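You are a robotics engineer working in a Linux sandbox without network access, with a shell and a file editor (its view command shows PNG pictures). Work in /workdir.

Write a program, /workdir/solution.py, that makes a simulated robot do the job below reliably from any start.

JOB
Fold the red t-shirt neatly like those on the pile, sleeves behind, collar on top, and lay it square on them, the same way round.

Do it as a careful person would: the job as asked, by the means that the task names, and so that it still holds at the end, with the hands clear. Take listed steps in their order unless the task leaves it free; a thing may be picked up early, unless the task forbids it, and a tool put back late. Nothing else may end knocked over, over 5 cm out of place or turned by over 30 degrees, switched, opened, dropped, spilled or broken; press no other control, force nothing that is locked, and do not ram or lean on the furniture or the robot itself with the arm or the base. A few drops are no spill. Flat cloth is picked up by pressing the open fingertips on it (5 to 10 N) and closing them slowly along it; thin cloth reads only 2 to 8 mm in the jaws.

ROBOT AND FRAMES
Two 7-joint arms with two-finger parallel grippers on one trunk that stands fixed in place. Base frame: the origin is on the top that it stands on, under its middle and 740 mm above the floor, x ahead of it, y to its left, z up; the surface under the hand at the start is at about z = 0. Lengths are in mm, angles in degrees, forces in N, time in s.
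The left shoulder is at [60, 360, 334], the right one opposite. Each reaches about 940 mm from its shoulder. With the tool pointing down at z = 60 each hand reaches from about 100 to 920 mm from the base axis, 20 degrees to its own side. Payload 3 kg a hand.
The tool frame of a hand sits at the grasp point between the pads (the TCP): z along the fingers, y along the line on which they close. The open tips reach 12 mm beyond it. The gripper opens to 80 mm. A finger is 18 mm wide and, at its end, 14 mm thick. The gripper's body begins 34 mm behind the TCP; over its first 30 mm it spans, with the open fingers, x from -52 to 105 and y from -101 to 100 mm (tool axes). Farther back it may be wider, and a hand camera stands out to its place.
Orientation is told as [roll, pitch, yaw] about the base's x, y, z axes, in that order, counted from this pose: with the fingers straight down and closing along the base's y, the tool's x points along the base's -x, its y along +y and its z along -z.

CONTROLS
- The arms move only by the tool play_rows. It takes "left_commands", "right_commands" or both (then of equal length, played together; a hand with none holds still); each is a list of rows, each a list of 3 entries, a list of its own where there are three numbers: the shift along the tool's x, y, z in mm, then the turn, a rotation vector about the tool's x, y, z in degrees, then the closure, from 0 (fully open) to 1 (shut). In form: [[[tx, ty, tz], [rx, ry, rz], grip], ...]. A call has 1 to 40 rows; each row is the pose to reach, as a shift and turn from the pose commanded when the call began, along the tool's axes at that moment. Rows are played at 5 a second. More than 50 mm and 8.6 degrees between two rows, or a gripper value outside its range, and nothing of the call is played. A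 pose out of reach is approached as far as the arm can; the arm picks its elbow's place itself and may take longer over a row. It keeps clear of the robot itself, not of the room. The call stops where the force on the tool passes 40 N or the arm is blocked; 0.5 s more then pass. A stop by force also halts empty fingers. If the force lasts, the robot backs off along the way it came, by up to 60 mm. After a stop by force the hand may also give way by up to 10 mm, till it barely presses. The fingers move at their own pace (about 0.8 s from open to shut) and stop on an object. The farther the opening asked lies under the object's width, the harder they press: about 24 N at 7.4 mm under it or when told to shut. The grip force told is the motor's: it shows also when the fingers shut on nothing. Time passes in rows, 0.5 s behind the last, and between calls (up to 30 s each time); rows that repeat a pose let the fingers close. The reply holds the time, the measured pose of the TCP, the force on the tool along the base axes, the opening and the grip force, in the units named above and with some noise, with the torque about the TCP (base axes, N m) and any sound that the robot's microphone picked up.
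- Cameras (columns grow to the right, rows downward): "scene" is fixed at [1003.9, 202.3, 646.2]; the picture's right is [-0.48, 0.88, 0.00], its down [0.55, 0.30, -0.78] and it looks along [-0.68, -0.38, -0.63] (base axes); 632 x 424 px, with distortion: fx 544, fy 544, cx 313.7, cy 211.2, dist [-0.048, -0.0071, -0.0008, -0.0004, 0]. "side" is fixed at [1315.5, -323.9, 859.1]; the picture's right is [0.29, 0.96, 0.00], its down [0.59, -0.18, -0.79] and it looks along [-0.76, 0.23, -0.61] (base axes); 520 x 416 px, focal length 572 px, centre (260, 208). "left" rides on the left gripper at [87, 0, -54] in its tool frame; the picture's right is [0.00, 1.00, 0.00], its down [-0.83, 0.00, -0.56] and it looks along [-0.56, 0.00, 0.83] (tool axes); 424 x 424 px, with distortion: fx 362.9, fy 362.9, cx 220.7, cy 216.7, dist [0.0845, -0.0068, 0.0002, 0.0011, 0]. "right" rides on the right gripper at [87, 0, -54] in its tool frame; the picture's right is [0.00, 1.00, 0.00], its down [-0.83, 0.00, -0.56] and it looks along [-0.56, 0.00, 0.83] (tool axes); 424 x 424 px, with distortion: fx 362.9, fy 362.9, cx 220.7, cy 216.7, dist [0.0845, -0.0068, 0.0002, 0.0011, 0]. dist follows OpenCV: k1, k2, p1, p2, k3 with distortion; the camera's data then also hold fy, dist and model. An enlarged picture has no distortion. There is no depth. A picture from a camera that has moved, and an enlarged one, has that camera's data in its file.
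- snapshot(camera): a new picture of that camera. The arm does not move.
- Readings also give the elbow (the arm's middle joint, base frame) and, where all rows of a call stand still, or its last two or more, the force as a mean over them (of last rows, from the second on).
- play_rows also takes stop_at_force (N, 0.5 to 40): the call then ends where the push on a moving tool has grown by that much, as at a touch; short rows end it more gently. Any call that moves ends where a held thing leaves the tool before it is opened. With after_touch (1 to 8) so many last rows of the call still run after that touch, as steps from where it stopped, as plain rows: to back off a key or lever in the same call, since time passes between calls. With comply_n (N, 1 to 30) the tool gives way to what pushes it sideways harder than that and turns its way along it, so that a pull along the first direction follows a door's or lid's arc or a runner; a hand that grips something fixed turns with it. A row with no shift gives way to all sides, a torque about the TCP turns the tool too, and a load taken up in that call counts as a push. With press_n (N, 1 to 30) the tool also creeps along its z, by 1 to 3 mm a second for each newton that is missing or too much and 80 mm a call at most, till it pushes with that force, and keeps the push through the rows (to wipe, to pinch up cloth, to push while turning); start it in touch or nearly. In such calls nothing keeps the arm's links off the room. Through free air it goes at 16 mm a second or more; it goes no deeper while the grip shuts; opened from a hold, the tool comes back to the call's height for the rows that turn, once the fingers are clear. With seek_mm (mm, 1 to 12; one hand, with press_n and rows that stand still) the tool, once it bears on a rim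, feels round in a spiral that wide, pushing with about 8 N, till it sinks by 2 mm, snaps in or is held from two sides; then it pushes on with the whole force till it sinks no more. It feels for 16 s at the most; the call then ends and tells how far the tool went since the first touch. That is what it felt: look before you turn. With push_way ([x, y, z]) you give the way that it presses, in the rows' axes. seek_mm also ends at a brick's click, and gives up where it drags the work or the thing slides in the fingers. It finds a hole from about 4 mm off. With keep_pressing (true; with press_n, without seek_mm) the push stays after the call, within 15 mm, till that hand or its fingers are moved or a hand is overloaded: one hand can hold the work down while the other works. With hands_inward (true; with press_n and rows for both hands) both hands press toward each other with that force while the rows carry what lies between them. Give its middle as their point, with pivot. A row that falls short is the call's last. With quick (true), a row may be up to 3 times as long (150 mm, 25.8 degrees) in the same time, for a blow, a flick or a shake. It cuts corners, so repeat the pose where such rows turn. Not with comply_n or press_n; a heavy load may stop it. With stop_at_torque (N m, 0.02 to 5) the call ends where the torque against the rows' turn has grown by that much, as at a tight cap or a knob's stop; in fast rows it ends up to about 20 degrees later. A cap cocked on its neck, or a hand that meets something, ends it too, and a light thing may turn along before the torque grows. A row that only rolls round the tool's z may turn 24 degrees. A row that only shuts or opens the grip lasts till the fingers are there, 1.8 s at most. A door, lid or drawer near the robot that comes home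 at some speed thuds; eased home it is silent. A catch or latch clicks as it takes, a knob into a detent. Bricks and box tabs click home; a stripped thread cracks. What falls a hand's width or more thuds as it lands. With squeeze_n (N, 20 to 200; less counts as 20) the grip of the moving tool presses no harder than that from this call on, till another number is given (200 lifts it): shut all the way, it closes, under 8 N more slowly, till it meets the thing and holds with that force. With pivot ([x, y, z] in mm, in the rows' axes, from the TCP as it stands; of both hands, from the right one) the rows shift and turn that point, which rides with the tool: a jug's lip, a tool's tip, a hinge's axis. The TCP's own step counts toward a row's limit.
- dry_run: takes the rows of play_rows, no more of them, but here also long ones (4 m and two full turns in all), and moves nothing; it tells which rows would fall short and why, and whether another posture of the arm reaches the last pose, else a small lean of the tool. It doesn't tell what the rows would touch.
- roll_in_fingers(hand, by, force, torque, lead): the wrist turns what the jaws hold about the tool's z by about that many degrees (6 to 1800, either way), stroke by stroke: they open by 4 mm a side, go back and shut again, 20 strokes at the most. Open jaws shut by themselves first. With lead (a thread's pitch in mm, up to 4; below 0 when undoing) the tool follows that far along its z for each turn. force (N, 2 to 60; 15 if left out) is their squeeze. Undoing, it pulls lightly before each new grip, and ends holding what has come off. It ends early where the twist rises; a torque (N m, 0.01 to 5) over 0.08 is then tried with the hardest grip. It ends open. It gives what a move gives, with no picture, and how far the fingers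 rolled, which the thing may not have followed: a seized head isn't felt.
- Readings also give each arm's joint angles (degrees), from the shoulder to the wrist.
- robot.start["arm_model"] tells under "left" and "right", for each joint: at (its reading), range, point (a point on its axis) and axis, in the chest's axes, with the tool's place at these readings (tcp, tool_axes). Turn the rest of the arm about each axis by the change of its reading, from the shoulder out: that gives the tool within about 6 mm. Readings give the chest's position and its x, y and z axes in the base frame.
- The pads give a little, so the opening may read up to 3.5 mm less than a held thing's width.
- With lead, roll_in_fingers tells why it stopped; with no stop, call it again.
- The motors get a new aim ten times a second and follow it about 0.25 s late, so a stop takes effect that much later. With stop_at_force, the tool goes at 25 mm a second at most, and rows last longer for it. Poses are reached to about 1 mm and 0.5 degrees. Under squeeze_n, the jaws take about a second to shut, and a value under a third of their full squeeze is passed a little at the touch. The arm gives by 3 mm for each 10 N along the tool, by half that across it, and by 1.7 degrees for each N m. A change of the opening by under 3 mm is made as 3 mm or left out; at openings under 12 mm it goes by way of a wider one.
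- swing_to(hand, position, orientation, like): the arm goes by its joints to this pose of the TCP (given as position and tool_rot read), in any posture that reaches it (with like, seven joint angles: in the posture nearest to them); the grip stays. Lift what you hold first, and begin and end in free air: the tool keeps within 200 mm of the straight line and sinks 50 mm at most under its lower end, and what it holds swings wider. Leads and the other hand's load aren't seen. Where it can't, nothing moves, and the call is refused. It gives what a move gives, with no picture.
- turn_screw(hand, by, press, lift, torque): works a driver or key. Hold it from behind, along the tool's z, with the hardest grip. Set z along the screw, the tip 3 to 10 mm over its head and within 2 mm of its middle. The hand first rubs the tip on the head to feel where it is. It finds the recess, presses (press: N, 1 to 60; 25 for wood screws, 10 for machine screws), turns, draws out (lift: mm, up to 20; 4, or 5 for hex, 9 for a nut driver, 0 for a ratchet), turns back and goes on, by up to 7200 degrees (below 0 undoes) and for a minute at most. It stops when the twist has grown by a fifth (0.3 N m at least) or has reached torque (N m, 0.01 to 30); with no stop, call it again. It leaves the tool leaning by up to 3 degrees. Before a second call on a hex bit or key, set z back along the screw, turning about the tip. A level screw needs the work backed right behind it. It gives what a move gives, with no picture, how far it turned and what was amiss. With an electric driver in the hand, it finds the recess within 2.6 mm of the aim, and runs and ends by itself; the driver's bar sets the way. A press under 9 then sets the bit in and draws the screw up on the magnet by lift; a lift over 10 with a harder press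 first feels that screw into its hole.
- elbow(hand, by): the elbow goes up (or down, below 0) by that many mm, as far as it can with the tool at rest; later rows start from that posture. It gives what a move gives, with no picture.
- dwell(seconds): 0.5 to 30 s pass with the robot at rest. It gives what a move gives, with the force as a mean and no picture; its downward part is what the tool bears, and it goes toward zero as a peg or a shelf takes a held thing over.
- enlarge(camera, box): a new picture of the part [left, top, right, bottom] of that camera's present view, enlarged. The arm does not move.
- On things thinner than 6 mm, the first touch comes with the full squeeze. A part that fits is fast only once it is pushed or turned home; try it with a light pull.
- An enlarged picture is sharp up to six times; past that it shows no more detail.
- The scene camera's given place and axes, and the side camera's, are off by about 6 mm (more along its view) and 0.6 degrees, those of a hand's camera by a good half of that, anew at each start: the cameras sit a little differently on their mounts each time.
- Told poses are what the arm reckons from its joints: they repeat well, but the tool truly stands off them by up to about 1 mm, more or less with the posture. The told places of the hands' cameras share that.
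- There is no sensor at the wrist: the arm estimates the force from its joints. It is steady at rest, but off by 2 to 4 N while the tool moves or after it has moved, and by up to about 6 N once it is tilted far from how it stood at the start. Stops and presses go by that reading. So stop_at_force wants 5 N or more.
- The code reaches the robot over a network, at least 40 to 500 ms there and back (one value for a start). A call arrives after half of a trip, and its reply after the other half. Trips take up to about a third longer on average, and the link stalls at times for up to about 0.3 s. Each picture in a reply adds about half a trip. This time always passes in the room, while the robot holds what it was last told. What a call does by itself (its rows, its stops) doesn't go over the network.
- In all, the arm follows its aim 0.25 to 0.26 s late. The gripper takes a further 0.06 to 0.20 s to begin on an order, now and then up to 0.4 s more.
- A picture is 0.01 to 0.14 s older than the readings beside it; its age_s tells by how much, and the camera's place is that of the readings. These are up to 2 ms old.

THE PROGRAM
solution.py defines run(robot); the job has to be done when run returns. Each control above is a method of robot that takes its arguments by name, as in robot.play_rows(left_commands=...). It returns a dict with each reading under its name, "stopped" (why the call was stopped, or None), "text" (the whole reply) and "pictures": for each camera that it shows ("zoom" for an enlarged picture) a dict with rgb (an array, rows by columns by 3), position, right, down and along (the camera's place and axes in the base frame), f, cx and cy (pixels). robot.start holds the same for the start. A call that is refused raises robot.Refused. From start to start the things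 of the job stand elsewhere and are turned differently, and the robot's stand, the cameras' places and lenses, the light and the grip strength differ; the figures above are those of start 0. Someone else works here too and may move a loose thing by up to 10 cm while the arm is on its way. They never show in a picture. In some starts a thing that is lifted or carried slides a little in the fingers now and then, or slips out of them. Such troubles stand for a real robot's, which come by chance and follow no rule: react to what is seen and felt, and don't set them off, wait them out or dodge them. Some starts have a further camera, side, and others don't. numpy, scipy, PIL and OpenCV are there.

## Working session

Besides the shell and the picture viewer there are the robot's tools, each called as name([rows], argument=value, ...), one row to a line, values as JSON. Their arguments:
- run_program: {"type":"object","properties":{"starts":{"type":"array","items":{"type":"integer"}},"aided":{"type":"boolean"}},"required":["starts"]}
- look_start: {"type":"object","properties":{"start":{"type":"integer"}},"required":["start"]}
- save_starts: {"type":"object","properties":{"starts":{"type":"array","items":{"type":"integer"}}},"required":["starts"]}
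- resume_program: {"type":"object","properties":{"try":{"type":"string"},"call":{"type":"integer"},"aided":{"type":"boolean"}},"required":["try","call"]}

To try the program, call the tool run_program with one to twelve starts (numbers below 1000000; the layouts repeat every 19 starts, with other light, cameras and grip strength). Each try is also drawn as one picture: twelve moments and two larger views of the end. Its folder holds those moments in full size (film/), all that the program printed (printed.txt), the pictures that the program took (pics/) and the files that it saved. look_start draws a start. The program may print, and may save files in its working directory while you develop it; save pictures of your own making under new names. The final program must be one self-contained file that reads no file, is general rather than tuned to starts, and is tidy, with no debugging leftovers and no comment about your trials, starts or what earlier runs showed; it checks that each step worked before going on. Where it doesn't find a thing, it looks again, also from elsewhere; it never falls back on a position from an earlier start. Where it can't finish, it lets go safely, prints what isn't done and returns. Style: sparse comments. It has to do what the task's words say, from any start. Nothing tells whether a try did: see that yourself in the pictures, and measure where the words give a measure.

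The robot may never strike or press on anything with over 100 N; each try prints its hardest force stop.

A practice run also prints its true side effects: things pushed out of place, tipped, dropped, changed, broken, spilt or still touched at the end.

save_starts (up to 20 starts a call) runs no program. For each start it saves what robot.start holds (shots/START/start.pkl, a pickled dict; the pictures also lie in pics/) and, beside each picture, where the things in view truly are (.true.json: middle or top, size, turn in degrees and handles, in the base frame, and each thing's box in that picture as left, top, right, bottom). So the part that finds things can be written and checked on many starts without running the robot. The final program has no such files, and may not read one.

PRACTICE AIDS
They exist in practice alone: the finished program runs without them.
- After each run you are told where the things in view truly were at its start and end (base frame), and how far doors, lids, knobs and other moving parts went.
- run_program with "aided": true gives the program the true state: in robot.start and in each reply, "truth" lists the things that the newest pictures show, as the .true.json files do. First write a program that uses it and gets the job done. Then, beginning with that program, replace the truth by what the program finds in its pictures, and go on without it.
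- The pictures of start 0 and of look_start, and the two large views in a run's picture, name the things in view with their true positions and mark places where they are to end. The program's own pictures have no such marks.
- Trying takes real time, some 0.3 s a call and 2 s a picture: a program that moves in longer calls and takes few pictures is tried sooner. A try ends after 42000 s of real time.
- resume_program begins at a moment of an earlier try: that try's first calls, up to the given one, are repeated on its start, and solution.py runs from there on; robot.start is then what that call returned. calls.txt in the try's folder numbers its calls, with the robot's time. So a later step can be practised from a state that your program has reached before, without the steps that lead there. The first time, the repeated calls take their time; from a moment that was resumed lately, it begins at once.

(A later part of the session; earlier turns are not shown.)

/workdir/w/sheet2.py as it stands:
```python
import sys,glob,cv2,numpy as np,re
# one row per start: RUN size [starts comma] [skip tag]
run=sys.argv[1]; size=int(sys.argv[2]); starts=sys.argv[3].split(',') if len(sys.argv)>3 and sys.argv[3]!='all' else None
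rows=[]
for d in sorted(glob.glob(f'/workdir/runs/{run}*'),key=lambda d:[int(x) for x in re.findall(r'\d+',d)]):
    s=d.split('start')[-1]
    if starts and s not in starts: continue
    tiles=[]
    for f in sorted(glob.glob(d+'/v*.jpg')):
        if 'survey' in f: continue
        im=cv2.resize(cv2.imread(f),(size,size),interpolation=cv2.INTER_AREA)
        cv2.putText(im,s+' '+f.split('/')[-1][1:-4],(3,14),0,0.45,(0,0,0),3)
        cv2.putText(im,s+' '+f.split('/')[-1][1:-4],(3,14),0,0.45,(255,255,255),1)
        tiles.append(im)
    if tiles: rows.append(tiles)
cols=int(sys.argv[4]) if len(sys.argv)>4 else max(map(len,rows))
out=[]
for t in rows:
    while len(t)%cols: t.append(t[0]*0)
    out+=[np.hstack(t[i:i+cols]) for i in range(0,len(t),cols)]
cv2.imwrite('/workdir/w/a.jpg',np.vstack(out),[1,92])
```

run_program(starts=[0,1,2,3,4,5,6,7,8,9,10,11], aided=true)

```text
start 0: the program ran to its end; ended at 238 s after 79 calls; force stops 0; side effects: none; picture: runs/006_start0/film.png
truly, at the start (base frame, mm): small red t-shirt middle [596.0, -58.0, 22.0], its own corners (two of the hem, then the upper outer ends) [[541.0, -66.0, 3.0], [601.0, -54.0, 2.0], [610.0, -127.0, 1.0], [586.0, 64.0, 2.0]], the middle of its top edge [650.0, -38.0, 2.0], 22% lying open; folded blue t-shirt middle [618.0, -447.0, 31.0], turned 1.0 degrees; folded green t-shirt middle [615.0, -449.0, 10.0], turned -1.0 degrees; green lead middle [395.0, 328.0, 11.0]; yellow lead middle [395.0, -388.0, 11.0]; red lead middle [395.0, -472.0, 11.0]; lead board middle [365.0, 370.0, 4.0], turned -90.0 degrees; cable board middle [365.0, -430.0, 4.0], turned -90.0 degrees; blue lead middle [395.0, 412.0, 11.0]; green plug middle [274.0, 307.0, 15.0], turned -90.0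 degrees; green plug middle [274.0, 349.0, 15.0], turned -90.0 degrees; yellow plug middle [274.0, -367.0, 15.0], turned -90.0 degrees; blue plug middle [272.0, 391.0, 15.0], turned -90.0 degrees; yellow plug middle [274.0, -409.0, 15.0], turned -90.0 degrees
truly, at the end (base frame, mm): small red t-shirt middle [480.0, -2.0, 5.0], its own corners (two of the hem, then the upper outer ends) [[297.0, -161.0, 27.0], [298.0, 154.0, 12.0], [597.0, 195.0, 1.0], [573.0, -223.0, 14.0]], the middle of its top edge [679.0, 1.0, 2.0], 90% lying open; blue lead middle [395.0, 412.0, 11.0]; lead board middle [365.0, 370.0, 4.0], turned -90.0 degrees; blue plug middle [272.0, 433.0, 15.0], turned -90.0 degrees; green lead middle [395.0, 328.0, 11.0]; blue plug middle [272.0, 391.0, 15.0], turned -90.0 degrees; green plug middle [274.0, 349.0, 15.0], turned -90.0 degrees; green plug middle [274.0, 307.0, 15.0], turned -90.0 degrees

start 1: the program ran to its end; ended at 251 s after 82 calls; force stops 0; side effects: none; picture: runs/006_start1/film.png
truly, at the start (base frame, mm): small red t-shirt middle [573.0, 31.0, 22.0], its own corners (two of the hem, then the upper outer ends) [[526.0, 1.0, 3.0], [576.0, 37.0, 2.0], [614.0, -26.0, 1.0], [514.0, 139.0, 2.0]], the middle of its top edge [614.0, 72.0, 2.0], 22% lying open; folded blue t-shirt middle [618.0, -347.0, 31.0], turned 1.0 degrees; folded green t-shirt middle [615.0, -349.0, 10.0], turned -1.0 degrees; yellow lead middle [395.0, -288.0, 11.0]; red lead middle [395.0, -372.0, 11.0]; green lead middle [395.0, 428.0, 11.0]; cable board middle [365.0, -330.0, 4.0], turned -90.0 degrees
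truly, at the end (base frame, mm): small red t-shirt middle [487.0, 71.0, 6.0], its own corners (two of the hem, then the upper outer ends) [[222.0, 12.0, 2.0], [466.0, -190.0, 2.0], [712.0, -4.0, 13.0], [380.0, 247.0, 1.0]], the middle of its top edge [569.0, 175.0, 8.0], 88% lying open; blue lead middle [395.0, 512.0, 11.0]; green lead middle [395.0, 428.0, 11.0]; lead board middle [365.0, 470.0, 4.0], turned -90.0 degrees; blue plug middle [272.0, 491.0, 15.0], turned -90.0 degrees; blue plug middle [272.0, 533.0, 15.0], turned -90.0 degrees; green plug middle [274.0, 449.0, 15.0], turned -90.0 degrees; green plug middle [274.0, 407.0, 15.0], turned -90.0 degrees

start 2: the program ran to its end; ended at 254 s after 79 calls; force stops 1, the hardest at 54 N; side effects: none; picture: runs/006_start2/film.png
truly, at the start (base frame, mm): small red t-shirt middle [326.0, 18.0, 22.0], its own corners (two of the hem, then the upper outer ends) [[320.0, -37.0, 3.0], [323.0, 25.0, 2.0], [396.0, 15.0, 1.0], [204.0, 39.0, 2.0]], the middle of its top edge [319.0, 76.0, 2.0], 22% lying open; folded blue t-shirt middle [647.0, -268.0, 31.0], turned 46.0 degrees; folded green t-shirt middle [646.0, -272.0, 10.0], turned 44.0 degrees; yellow lead middle [448.0, -384.0, 11.0]; red lead middle [507.0, -443.0, 11.0]; cable board middle [456.0, -435.0, 4.0], turned -45.0 degrees
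truly, at the end (base frame, mm): small red t-shirt middle [374.0, -59.0, 4.0], its own corners (two of the hem, then the upper outer ends) [[419.0, -323.0, 5.0], [629.0, -107.0, 2.0], [419.0, 127.0, 1.0], [180.0, -113.0, 8.0]], the middle of its top edge [234.0, 80.0, 2.0], 93% lying open; red plug middle [407.0, -514.0, 15.0], turned -45.0 degrees; red plug middle [436.0, -544.0, 15.0], turned -45.0 degrees; yellow plug middle [377.0, -484.0, 15.0], turned -45.0 degrees; yellow plug middle [347.0, -454.0, 15.0], turned -45.0 degrees; cable board middle [456.0, -435.0, 4.0], turned -45.0 degrees; red lead middle [507.0, -443.0, 11.0]; yellow lead middle [448.0, -384.0, 11.0]; folded blue t-shirt middle [649.0, -276.0, 31.0], turned 44.0 degrees; folded green t-shirt middle [646.0, -273.0, 10.0], turned 43.0 degrees

start 3: the program ran to its end; ended at 396 s after 134 calls; force stops 1, the hardest at 50 N; side effects: none; picture: runs/006_start3/film.png
truly, at the start (base frame, mm): small red t-shirt middle [569.0, -19.0, 22.0], its own corners (two of the hem, then the upper outer ends) [[519.0, -44.0, 3.0], [573.0, -13.0, 2.0], [604.0, -80.0, 1.0], [521.0, 94.0, 2.0]], the middle of its top edge [614.0, 17.0, 2.0], 22% lying open; folded blue t-shirt middle [568.0, -447.0, 31.0], turned 1.0 degrees; yellow lead middle [345.0, -388.0, 11.0]; folded green t-shirt middle [565.0, -449.0, 10.0], turned -1.0 degrees; cable board middle [315.0, -430.0, 4.0], turned -90.0 degrees; red lead middle [345.0, -472.0, 11.0]; yellow plug middle [224.0, -367.0, 15.0], turned -90.0 degrees; green lead middle [345.0, 328.0, 11.0]; yellow plug middle [224.0, -409.0, 15.0], turned -90.0 degrees; blue lead middle [345.0, 412.0, 11.0]; red plug middle [224.0, -451.0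, 15.0], turned -90.0 degrees; lead board middle [315.0, 370.0, 4.0], turned -90.0 degrees; red plug middle [224.0, -493.0, 15.0], turned -90.0 degrees
truly, at the end (base frame, mm): small red t-shirt middle [568.0, -429.0, 58.0], its own corners (two of the hem, then the upper outer ends) [[560.0, -365.0, 43.0], [629.0, -361.0, 53.0], [633.0, -352.0, 55.0], [514.0, -396.0, 60.0]], the middle of its top edge [569.0, -323.0, 18.0], 24% lying open; red lead middle [345.0, -472.0, 11.0]; folded blue t-shirt middle [568.0, -467.0, 31.0], turned 0.0 degrees; blue lead middle [345.0, 412.0, 11.0]; yellow lead middle [345.0, -388.0, 11.0]; folded green t-shirt middle [565.0, -449.0, 10.0], turned -1.0 degrees; cable board middle [315.0, -430.0, 4.0], turned -90.0 degrees; lead board middle [315.0, 370.0, 4.0], turned -90.0 degrees; green lead middle [345.0, 328.0, 11.0]; red plug middle [224.0, -493.0, 15.0], turned -90.0 degrees; red plug middle [224.0, -451.0, 15.0], turned -90.0 degrees; blue plug middle [222.0, 433.0, 15.0], turned -90.0 degrees; yellow plug middle [224.0, -409.0, 15.0], turned -90.0 degrees; blue plug middle [222.0, 391.0, 15.0], turned -90.0 degrees; yellow plug middle [224.0, -367.0, 15.0], turned -90.0 degrees; green plug middle [224.0, 349.0, 15.0], turned -90.0 degrees

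start 4: the program ran to its end; ended at 272 s after 102 calls; force stops 0; side effects: none; picture: runs/006_start4/film.png
truly, at the start (base frame, mm): small red t-shirt middle [557.0, -6.0, 22.0], its own corners (two of the hem, then the upper outer ends) [[502.0, -11.0, 3.0], [563.0, -2.0, 2.0], [567.0, -76.0, 1.0], [555.0, 117.0, 2.0]], the middle of its top edge [612.0, 11.0, 2.0], 22% lying open; green lead middle [395.0, 378.0, 11.0]; yellow lead middle [395.0, -338.0, 11.0]; lead board middle [365.0, 420.0, 4.0], turned -90.0 degrees; blue lead middle [395.0, 462.0, 11.0]; folded blue t-shirt middle [618.0, -397.0, 31.0], turned 1.0 degrees; green plug middle [274.0, 357.0, 15.0], turned -90.0 degrees; cable board middle [365.0, -380.0, 4.0], turned -90.0 degrees; folded green t-shirt middle [615.0, -399.0, 10.0], turned -1.0 degrees; yellow plug middle [274.0, -317.0, 15.0], turned -90.0 degrees; red lead middle [395.0, -422.0, 11.0]; green plug middle [274.0, 399.0, 15.0], turned -90.0 degrees; yellow plug middle [274.0, -359.0, 15.0], turned -90.0 degrees; blue plug middle [272.0, 441.0, 15.0], turned -90.0 degrees
truly, at the end (base frame, mm): small red t-shirt middle [602.0, -387.0, 56.0], its own corners (two of the hem, then the upper outer ends) [[534.0, -289.0, 48.0], [594.0, -273.0, 47.0], [646.0, -352.0, 61.0], [545.0, -409.0, 58.0]], the middle of its top edge [597.0, -304.0, 51.0], 25% lying open; blue lead middle [395.0, 462.0, 11.0]; red lead middle [395.0, -422.0, 11.0]; lead board middle [365.0, 420.0, 4.0], turned -90.0 degrees; green lead middle [395.0, 378.0, 11.0]; cable board middle [365.0, -380.0, 4.0], turned -90.0 degrees; blue plug middle [272.0, 483.0, 15.0], turned -90.0 degrees; red plug middle [274.0, -443.0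, 15.0], turned -90.0 degrees; blue plug middle [272.0, 441.0, 15.0], turned -90.0 degrees; yellow lead middle [395.0, -338.0, 11.0]; red plug middle [274.0, -401.0, 15.0], turned -90.0 degrees; green plug middle [274.0, 399.0, 15.0], turned -90.0 degrees; folded blue t-shirt middle [618.0, -397.0, 31.0], turned 1.0 degrees; yellow plug middle [274.0, -359.0, 15.0], turned -90.0 degrees; green plug middle [274.0, 357.0, 15.0], turned -90.0 degrees; folded green t-shirt middle [615.0, -399.0, 10.0], turned -1.0 degrees

start 5: the program ran to its end; ended at 271 s after 105 calls; force stops 0; side effects: none; picture: runs/006_start5/film.png
truly, at the start (base frame, mm): small red t-shirt middle [584.0, 42.0, 22.0], its own corners (two of the hem, then the upper outer ends) [[534.0, 18.0, 3.0], [588.0, 48.0, 2.0], [617.0, -20.0, 1.0], [538.0, 156.0, 2.0]], the middle of its top edge [629.0, 78.0, 2.0], 22% lying open; folded blue t-shirt middle [568.0, -397.0, 31.0], turned 1.0 degrees; folded green t-shirt middle [565.0, -399.0, 10.0], turned -1.0 degrees; green lead middle [345.0, 378.0, 11.0]; lead board middle [315.0, 420.0, 4.0], turned -90.0 degrees; blue lead middle [345.0, 462.0, 11.0]; yellow lead middle [345.0, -338.0, 11.0]; green plug middle [224.0, 357.0, 15.0], turned -90.0 degrees; green plug middle [224.0, 399.0, 15.0], turned -90.0 degrees; red lead middle [345.0, -422.0, 11.0]; blue plug middle [222.0, 441.0, 15.0], turned -90.0 degrees; cable board middle [315.0, -380.0, 4.0], turned -90.0 degrees
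truly, at the end (base frame, mm): small red t-shirt middle [556.0, -373.0, 58.0], its own corners (two of the hem, then the upper outer ends) [[476.0, -274.0, 20.0], [573.0, -254.0, 17.0], [627.0, -319.0, 48.0], [565.0, -398.0, 56.0]], the middle of its top edge [558.0, -290.0, 81.0], 25% lying open; blue lead middle [345.0, 462.0, 11.0]; red lead middle [345.0, -422.0, 11.0]; folded blue t-shirt middle [568.0, -397.0, 31.0], turned 1.0 degrees; green lead middle [345.0, 378.0, 11.0]; lead board middle [315.0, 420.0, 4.0], turned -90.0 degrees; folded green t-shirt middle [565.0, -399.0, 10.0], turned -1.0 degrees; cable board middle [315.0, -380.0, 4.0], turned -90.0 degrees; yellow lead middle [345.0, -338.0, 11.0]; blue plug middle [222.0, 483.0, 15.0], turned -90.0 degrees; red plug middle [224.0, -443.0, 15.0], turned -90.0 degrees; blue plug middle [222.0, 441.0, 15.0], turned -90.0 degrees; red plug middle [224.0, -401.0, 15.0], turned -90.0 degrees; green plug middle [224.0, 399.0, 15.0], turned -90.0 degrees; yellow plug middle [224.0, -359.0, 15.0], turned -90.0 degrees; green plug middle [224.0, 357.0, 15.0], turned -90.0 degrees

start 6: the program ran to its end; ended at 275 s after 91 calls; force stops 0; side effects: none; picture: runs/006_start6/film.png
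truly, at the start (base frame, mm): small red t-shirt middle [547.0, -208.0, 22.0], its own corners (two of the hem, then the upper outer ends) [[501.0, -239.0, 3.0], [550.0, -202.0, 2.0], [590.0, -264.0, 1.0], [485.0, -102.0, 2.0]], the middle of its top edge [587.0, -166.0, 2.0], 22% lying open; folded blue t-shirt middle [568.0, -547.0, 31.0], turned 1.0 degrees; folded green t-shirt middle [565.0, -549.0, 10.0], turned -1.0 degrees; yellow lead middle [345.0, -488.0, 11.0]; green lead middle [345.0, 228.0, 11.0]
truly, at the end (base frame, mm): small red t-shirt middle [568.0, -522.0, 63.0], its own corners (two of the hem, then the upper outer ends) [[516.0, -469.0, 43.0], [609.0, -493.0, 43.0], [619.0, -407.0, 40.0], [567.0, -469.0, 43.0]], the middle of its top edge [579.0, -456.0, 43.0], 26% lying open; yellow lead middle [345.0, -488.0, 11.0]; folded blue t-shirt middle [568.0, -547.0, 31.0], turned 1.0 degrees; red lead middle [345.0, -572.0, 11.0]; cable board middle [315.0, -530.0, 4.0], turned -90.0 degrees; folded green t-shirt middle [565.0, -549.0, 10.0], turned -1.0 degrees; blue lead middle [345.0, 312.0, 11.0]; lead board middle [315.0, 270.0, 4.0], turned -90.0 degrees; green lead middle [345.0, 228.0, 11.0]; blue plug middle [222.0, 291.0, 15.0], turned -90.0 degrees; green plug middle [224.0, 249.0, 15.0], turned -90.0 degrees; green plug middle [224.0, 207.0, 15.0], turned -90.0 degrees

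start 7: the program ran to its end; ended at 265 s after 86 calls; force stops 2, the hardest at 49 N; side effects: none; picture: runs/006_start7/film.png
truly, at the start (base frame, mm): small red t-shirt middle [585.0, -89.0, 22.0], its own corners (two of the hem, then the upper outer ends) [[531.0, -103.0, 3.0], [590.0, -85.0, 2.0], [605.0, -157.0, 1.0], [564.0, 32.0, 2.0]], the middle of its top edge [636.0, -64.0, 2.0], 22% lying open; yellow lead middle [395.0, -488.0, 11.0]; yellow plug middle [274.0, -467.0, 15.0], turned -90.0 degrees; cable board middle [365.0, -530.0, 4.0], turned -90.0 degrees; green lead middle [395.0, 228.0, 11.0]; red lead middle [395.0, -572.0, 11.0]; yellow plug middle [274.0, -509.0, 15.0], turned -90.0 degrees; folded blue t-shirt middle [621.0, -550.0, 31.0], turned 3.0 degrees; red plug middle [274.0, -551.0, 15.0], turned -90.0 degrees; folded green t-shirt middle [617.0, -551.0, 10.0], turned 0.0 degrees; lead board middle [365.0, 270.0, 4.0], turned -90.0 degrees; blue lead middle [395.0, 312.0, 11.0]; red plug middle [274.0, -593.0, 15.0], turned -90.0 degrees; green plug middle [274.0, 207.0, 15.0], turned -90.0 degrees
truly, at the end (base frame, mm): small red t-shirt middle [476.0, -112.0, 5.0], its own corners (two of the hem, then the upper outer ends) [[202.0, -134.0, 2.0], [360.0, 134.0, 9.0], [614.0, -5.0, 1.0], [449.0, -364.0, 4.0]], the middle of its top edge [649.0, -208.0, 2.0], 93% lying open; blue lead middle [395.0, 312.0, 11.0]; blue plug middle [272.0, 333.0, 15.0], turned -90.0 degrees; lead board middle [365.0, 270.0, 4.0], turned -90.0 degrees; blue plug middle [272.0, 291.0, 15.0], turned -90.0 degrees; green lead middle [395.0, 228.0, 11.0]; green plug middle [274.0, 249.0, 15.0], turned -90.0 degrees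; green plug middle [274.0, 207.0, 15.0], turned -90.0 degrees

start 8: the program ran to its end; ended at 275 s after 95 calls; force stops 1, the hardest at 56 N; side effects: none; picture: runs/006_start8/film.png
truly, at the start (base frame, mm): small red t-shirt middle [547.0, -96.0, 22.0], its own corners (two of the hem, then the upper outer ends) [[494.0, -114.0, 3.0], [551.0, -90.0, 2.0], [573.0, -160.0, 1.0], [514.0, 23.0, 2.0]], the middle of its top edge [596.0, -65.0, 2.0], 22% lying open; yellow lead middle [395.0, -488.0, 11.0]; folded blue t-shirt middle [619.0, -557.0, 31.0], turned 1.0 degrees; cable board middle [365.0, -530.0, 4.0], turned -90.0 degrees; red lead middle [395.0, -572.0, 11.0]; folded green t-shirt middle [616.0, -558.0, 10.0], turned -1.0 degrees; green lead middle [395.0, 228.0, 11.0]; lead board middle [365.0, 270.0, 4.0], turned -90.0 degrees; blue lead middle [395.0, 312.0, 11.0]
truly, at the end (base frame, mm): small red t-shirt middle [622.0, -545.0, 55.0], its own corners (two of the hem, then the upper outer ends) [[625.0, -438.0, 57.0], [688.0, -455.0, 53.0], [659.0, -543.0, 54.0], [540.0, -557.0, 69.0]], the middle of its top edge [625.0, -446.0, 62.0], 25% lying open; yellow lead middle [395.0, -488.0, 11.0]; red lead middle [395.0, -572.0, 11.0]; cable board middle [365.0, -530.0, 4.0], turned -90.0 degrees; yellow plug middle [274.0, -467.0, 15.0], turned -90.0 degrees; folded blue t-shirt middle [619.0, -557.0, 31.0], turned 1.0 degrees; blue lead middle [395.0, 312.0, 11.0]; folded green t-shirt middle [616.0, -558.0, 10.0], turned -1.0 degrees; blue plug middle [272.0, 333.0, 15.0], turned -90.0 degrees; lead board middle [365.0, 270.0, 4.0], turned -90.0 degrees; blue plug middle [272.0, 291.0, 15.0], turned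 -90.0 degrees; green lead middle [395.0, 228.0, 11.0]; green plug middle [274.0, 249.0, 15.0], turned -90.0 degrees; green plug middle [274.0, 207.0, 15.0], turned -90.0 degrees

start 9: the program ran to its end; ended at 266 s after 82 calls; force stops 1, the hardest at 51 N; side effects: none; picture: runs/006_start9/film.png
truly, at the start (base frame, mm): small red t-shirt middle [582.0, -169.0, 22.0], its own corners (two of the hem, then the upper outer ends) [[533.0, -195.0, 3.0], [586.0, -163.0, 2.0], [618.0, -230.0, 1.0], [533.0, -56.0, 2.0]], the middle of its top edge [626.0, -132.0, 2.0], 22% lying open; folded blue t-shirt middle [621.0, -556.0, 31.0], turned 0.0 degrees; yellow lead middle [395.0, -488.0, 11.0]; folded green t-shirt middle [618.0, -557.0, 10.0], turned -3.0 degrees; green lead middle [395.0, 228.0, 11.0]; cable board middle [365.0, -530.0, 4.0], turned -90.0 degrees; red lead middle [395.0, -572.0, 11.0]; blue lead middle [395.0, 312.0, 11.0]; yellow plug middle [274.0, -467.0, 15.0], turned -90.0 degrees; lead board middle [365.0, 270.0, 4.0], turned -90.0 degrees; yellow plug middle [274.0, -509.0, 15.0], turned -90.0 degrees
truly, at the end (base frame, mm): small red t-shirt middle [339.0, -109.0, 10.0], its own corners (two of the hem, then the upper outer ends) [[442.0, -332.0, 5.0], [449.0, -287.0, 2.0], [313.0, 27.0, 1.0], [460.0, 8.0, 9.0]], the middle of its top edge [202.0, 36.0, 6.0], 45% lying open; blue lead middle [395.0, 312.0, 11.0]; blue plug middle [272.0, 333.0, 15.0], turned -90.0 degrees; lead board middle [365.0, 270.0, 4.0], turned -90.0 degrees; blue plug middle [272.0, 291.0, 15.0], turned -90.0 degrees; green lead middle [395.0, 228.0, 11.0]; green plug middle [274.0, 249.0, 15.0], turned -90.0 degrees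; green plug middle [274.0, 207.0, 15.0], turned -90.0 degrees

start 10: the program ran to its end; ended at 287 s after 88 calls; force stops 1, the hardest at 53 N; side effects: none; picture: runs/006_start10/film.png
truly, at the start (base frame, mm): small red t-shirt middle [337.0, 8.0, 22.0], its own corners (two of the hem, then the upper outer ends) [[335.0, -47.0, 3.0], [333.0, 15.0, 2.0], [407.0, 11.0, 1.0], [214.0, 20.0, 2.0]], the middle of its top edge [325.0, 65.0, 2.0], 22% lying open; folded blue t-shirt middle [659.0, -278.0, 31.0], turned 47.0 degrees; folded green t-shirt middle [658.0, -282.0, 10.0], turned 44.0 degrees; yellow lead middle [448.0, -384.0, 11.0]; red lead middle [507.0, -443.0, 11.0]; cable board middle [456.0, -435.0, 4.0], turned -45.0 degrees; yellow plug middle [348.0, -454.0, 15.0], turned -45.0 degrees; yellow plug middle [377.0, -484.0, 15.0], turned -45.0 degrees; red plug middle [407.0, -514.0, 15.0], turned -45.0 degrees; red plug middle [437.0, -543.0, 15.0], turned -45.0 degrees
truly, at the end (base frame, mm): small red t-shirt middle [325.0, -109.0, 11.0], its own corners (two of the hem, then the upper outer ends) [[377.0, -368.0, 10.0], [432.0, -90.0, 6.0], [118.0, 58.0, 12.0], [501.0, -143.0, 2.0]], the middle of its top edge [323.0, 31.0, 2.0], 45% lying open

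start 11: the program ran to its end; ended at 275 s after 87 calls; force stops 1, the hardest at 50 N; side effects: none; picture: runs/006_start11/film.png
truly, at the start (base frame, mm): small red t-shirt middle [576.0, -29.0, 22.0], its own corners (two of the hem, then the upper outer ends) [[529.0, -58.0, 3.0], [579.0, -23.0, 2.0], [616.0, -86.0, 1.0], [518.0, 80.0, 2.0]], the middle of its top edge [617.0, 12.0, 2.0], 22% lying open; folded blue t-shirt middle [618.0, -397.0, 31.0], turned 1.0 degrees; green lead middle [395.0, 378.0, 11.0]; folded green t-shirt middle [615.0, -399.0, 10.0], turned -1.0 degrees; lead board middle [365.0, 420.0, 4.0], turned -90.0 degrees; blue lead middle [395.0, 462.0, 11.0]; yellow lead middle [395.0, -338.0, 11.0]
truly, at the end (base frame, mm): small red t-shirt middle [426.0, 15.0, 7.0], its own corners (two of the hem, then the upper outer ends) [[190.0, 51.0, 3.0], [341.0, 255.0, 8.0], [656.0, 129.0, 16.0], [349.0, -175.0, 1.0]], the middle of its top edge [563.0, -109.0, 6.0], 89% lying open; blue lead middle [395.0, 462.0, 11.0]; lead board middle [365.0, 420.0, 4.0], turned -90.0 degrees; green lead middle [395.0, 378.0, 11.0]; blue plug middle [272.0, 441.0, 15.0], turned -90.0 degrees; green plug middle [274.0, 399.0, 15.0], turned -90.0 degrees; green plug middle [274.0, 357.0, 15.0], turned -90.0 degrees
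```

```bash
cd /workdir; sed -i "s/if 'survey' in f: continue/if 'survey' in f or 'v04_pile' in f: continue/" w/sheet2.py; python3 w/sheet2.py 006 210 3,4,5,6,8 9; cp w/a.jpg w/b.jpg;  python3 w/sheet2.py 006 210 0,1,2,7,9,10,11 9; grep '!!' runs/006*/log.txt | grep -v Traceback| sed 's/runs.006_start//;s/.log.txt//;s/(the readings.*//;s/approached as far as the arm can//' | cut -c1-230; grep -h 'swing_to\|^{' runs/006_start11/log.txt | cut -c1-400; grep -h elbow runs/006_start4/log.txt | head -3 | cut -c1-250
```

```text
10: #47 pinch n3 R1521 t135.4 l[252, 191] z18.0 w32.3 F3 r[384, -220] z15.4 w32.2 F2 !!['stopped in row 3 (right hand): the force on the tool passed its limit at 53 N 
10: #85 let_go n8 R3280 t281.9 l[125, 37] z19.4 w32.0 F-0 r[343, -349] z18.9 w32.3 F-1 !!["left hand out of reach, : row 3 (row 3: the arm would meet the robot's body; short by 5.0 mm and 0.0 degrees)"]
11: #71 pinch n4 R2744 t218.6 l[284, 116] z16.0 w13.4 F3 r[312, -158] z16.0 w10.4 F4 !!['stopped in row 2 (left hand): the force on the tool passed its limit at 50 N 
2: #36 pinch n3 R1109 t101.0 r[347, -285] z15.5 w29.8 F5 !!['stopped in row 3 (right hand): the force on the tool passed its limit at 54 N 
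3: #36 pinch n4 R1054 t99.4 l[368, 176] z14.5 w21.0 F6 r[592, -197] z16.7 w11.8 F1 !!['stopped in row 1 (left hand): the force on the tool passed its limit at 50 N 
3: #63 carry n17 R1993 t188.3 l[226, -102] z396.5 w2.4 F-0 r[428, -270] z405.4 w3.2 F-1 !!['left hand out of reach, : row 2 (row 2: the arm would meet the other arm; short by 30.0 mm and 3.0 degrees)']
3: !! carry failed
5: !! carry failed
7: #59 pinch n4 R2007 t174.6 l[378, 98] z17.4 w19.6 F2 r[237, -139] z16.1 w20.1 F6 !!['stopped in row 1 (right hand): the force on the tool passed its limit at 48 N 
7: !! carry failed
7: #79 pinch n3 R2816 t236.3 l[446, 36] z15.6 w31.5 F2 r[191, -66] z14.7 w31.5 F3 !!['stopped in row 3 (right hand): the force on the tool passed its limit at 49 N 
8: #47 pinch n3 R1431 t131.2 l[393, 141] z15.4 w30.2 F3 r[246, -98] z16.1 w29.9 F2 !!['stopped in row 2 (left hand): the force on the tool passed its limit at 56 N 
8: #79 pinch n4 R2650 t232.2 l[656, 20] z17.1 w10.4 F-0 r[659, -112] z17.8 w13.1 F4 !!['stopped in row 2 (right hand): the held thing left the tool; the commanded pose is now the measured one']
9: #65 pinch n3 R2451 t207.6 r[308, -127] z15.2 w31.2 F2 !!['stopped in row 3 (right hand): the force on the tool passed its limit at 51 N 
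 #9 go swing_to[26, -350, 659] R30 t18.1 r[430, -501] z259.9 w80.0 F1 
{'stopped': None, 'text': 'every row is in reach', 'every row is in reach': '', 'truth': [{'name': 'small red t-shirt', 'centre': [576.0, -29.0, 22.0], 'corners': [[678.0, 16.0, 11.0], [506.0, 79.0, 5.0], [468.0, -60.0, 15.0], [591.0, -123.0, 17.0]], 'top_z': 65.0, 'own_corners': [[529.0, -58.0, 3.0], [579.0, -23.0, 2.0], [616.0, -86.0, 1.0], [518.0, 80.0, 2.0]], 'lies_open': 0.22, 'neck': [617.0,
 #51 rise elbow[264, 181, 515] R1881 t150.1 l[667, 70] z96.0 w30.3 F2 ['left hand out of reach, approached as far as the arm can: row 1']
 #61 rise elbow[82, 224, 630] R2229 t178.2 l[319, 23] z100.4 w27.9 F-0 ['left hand out of reach, approached as far as the arm can: row 1']
 #64 rise elbow[-3, 431, 647] R2239 t184.0 l[429, 499] z259.7 w78.9 F2 ['left hand out of reach, approached as far as the arm can: row 1']
```

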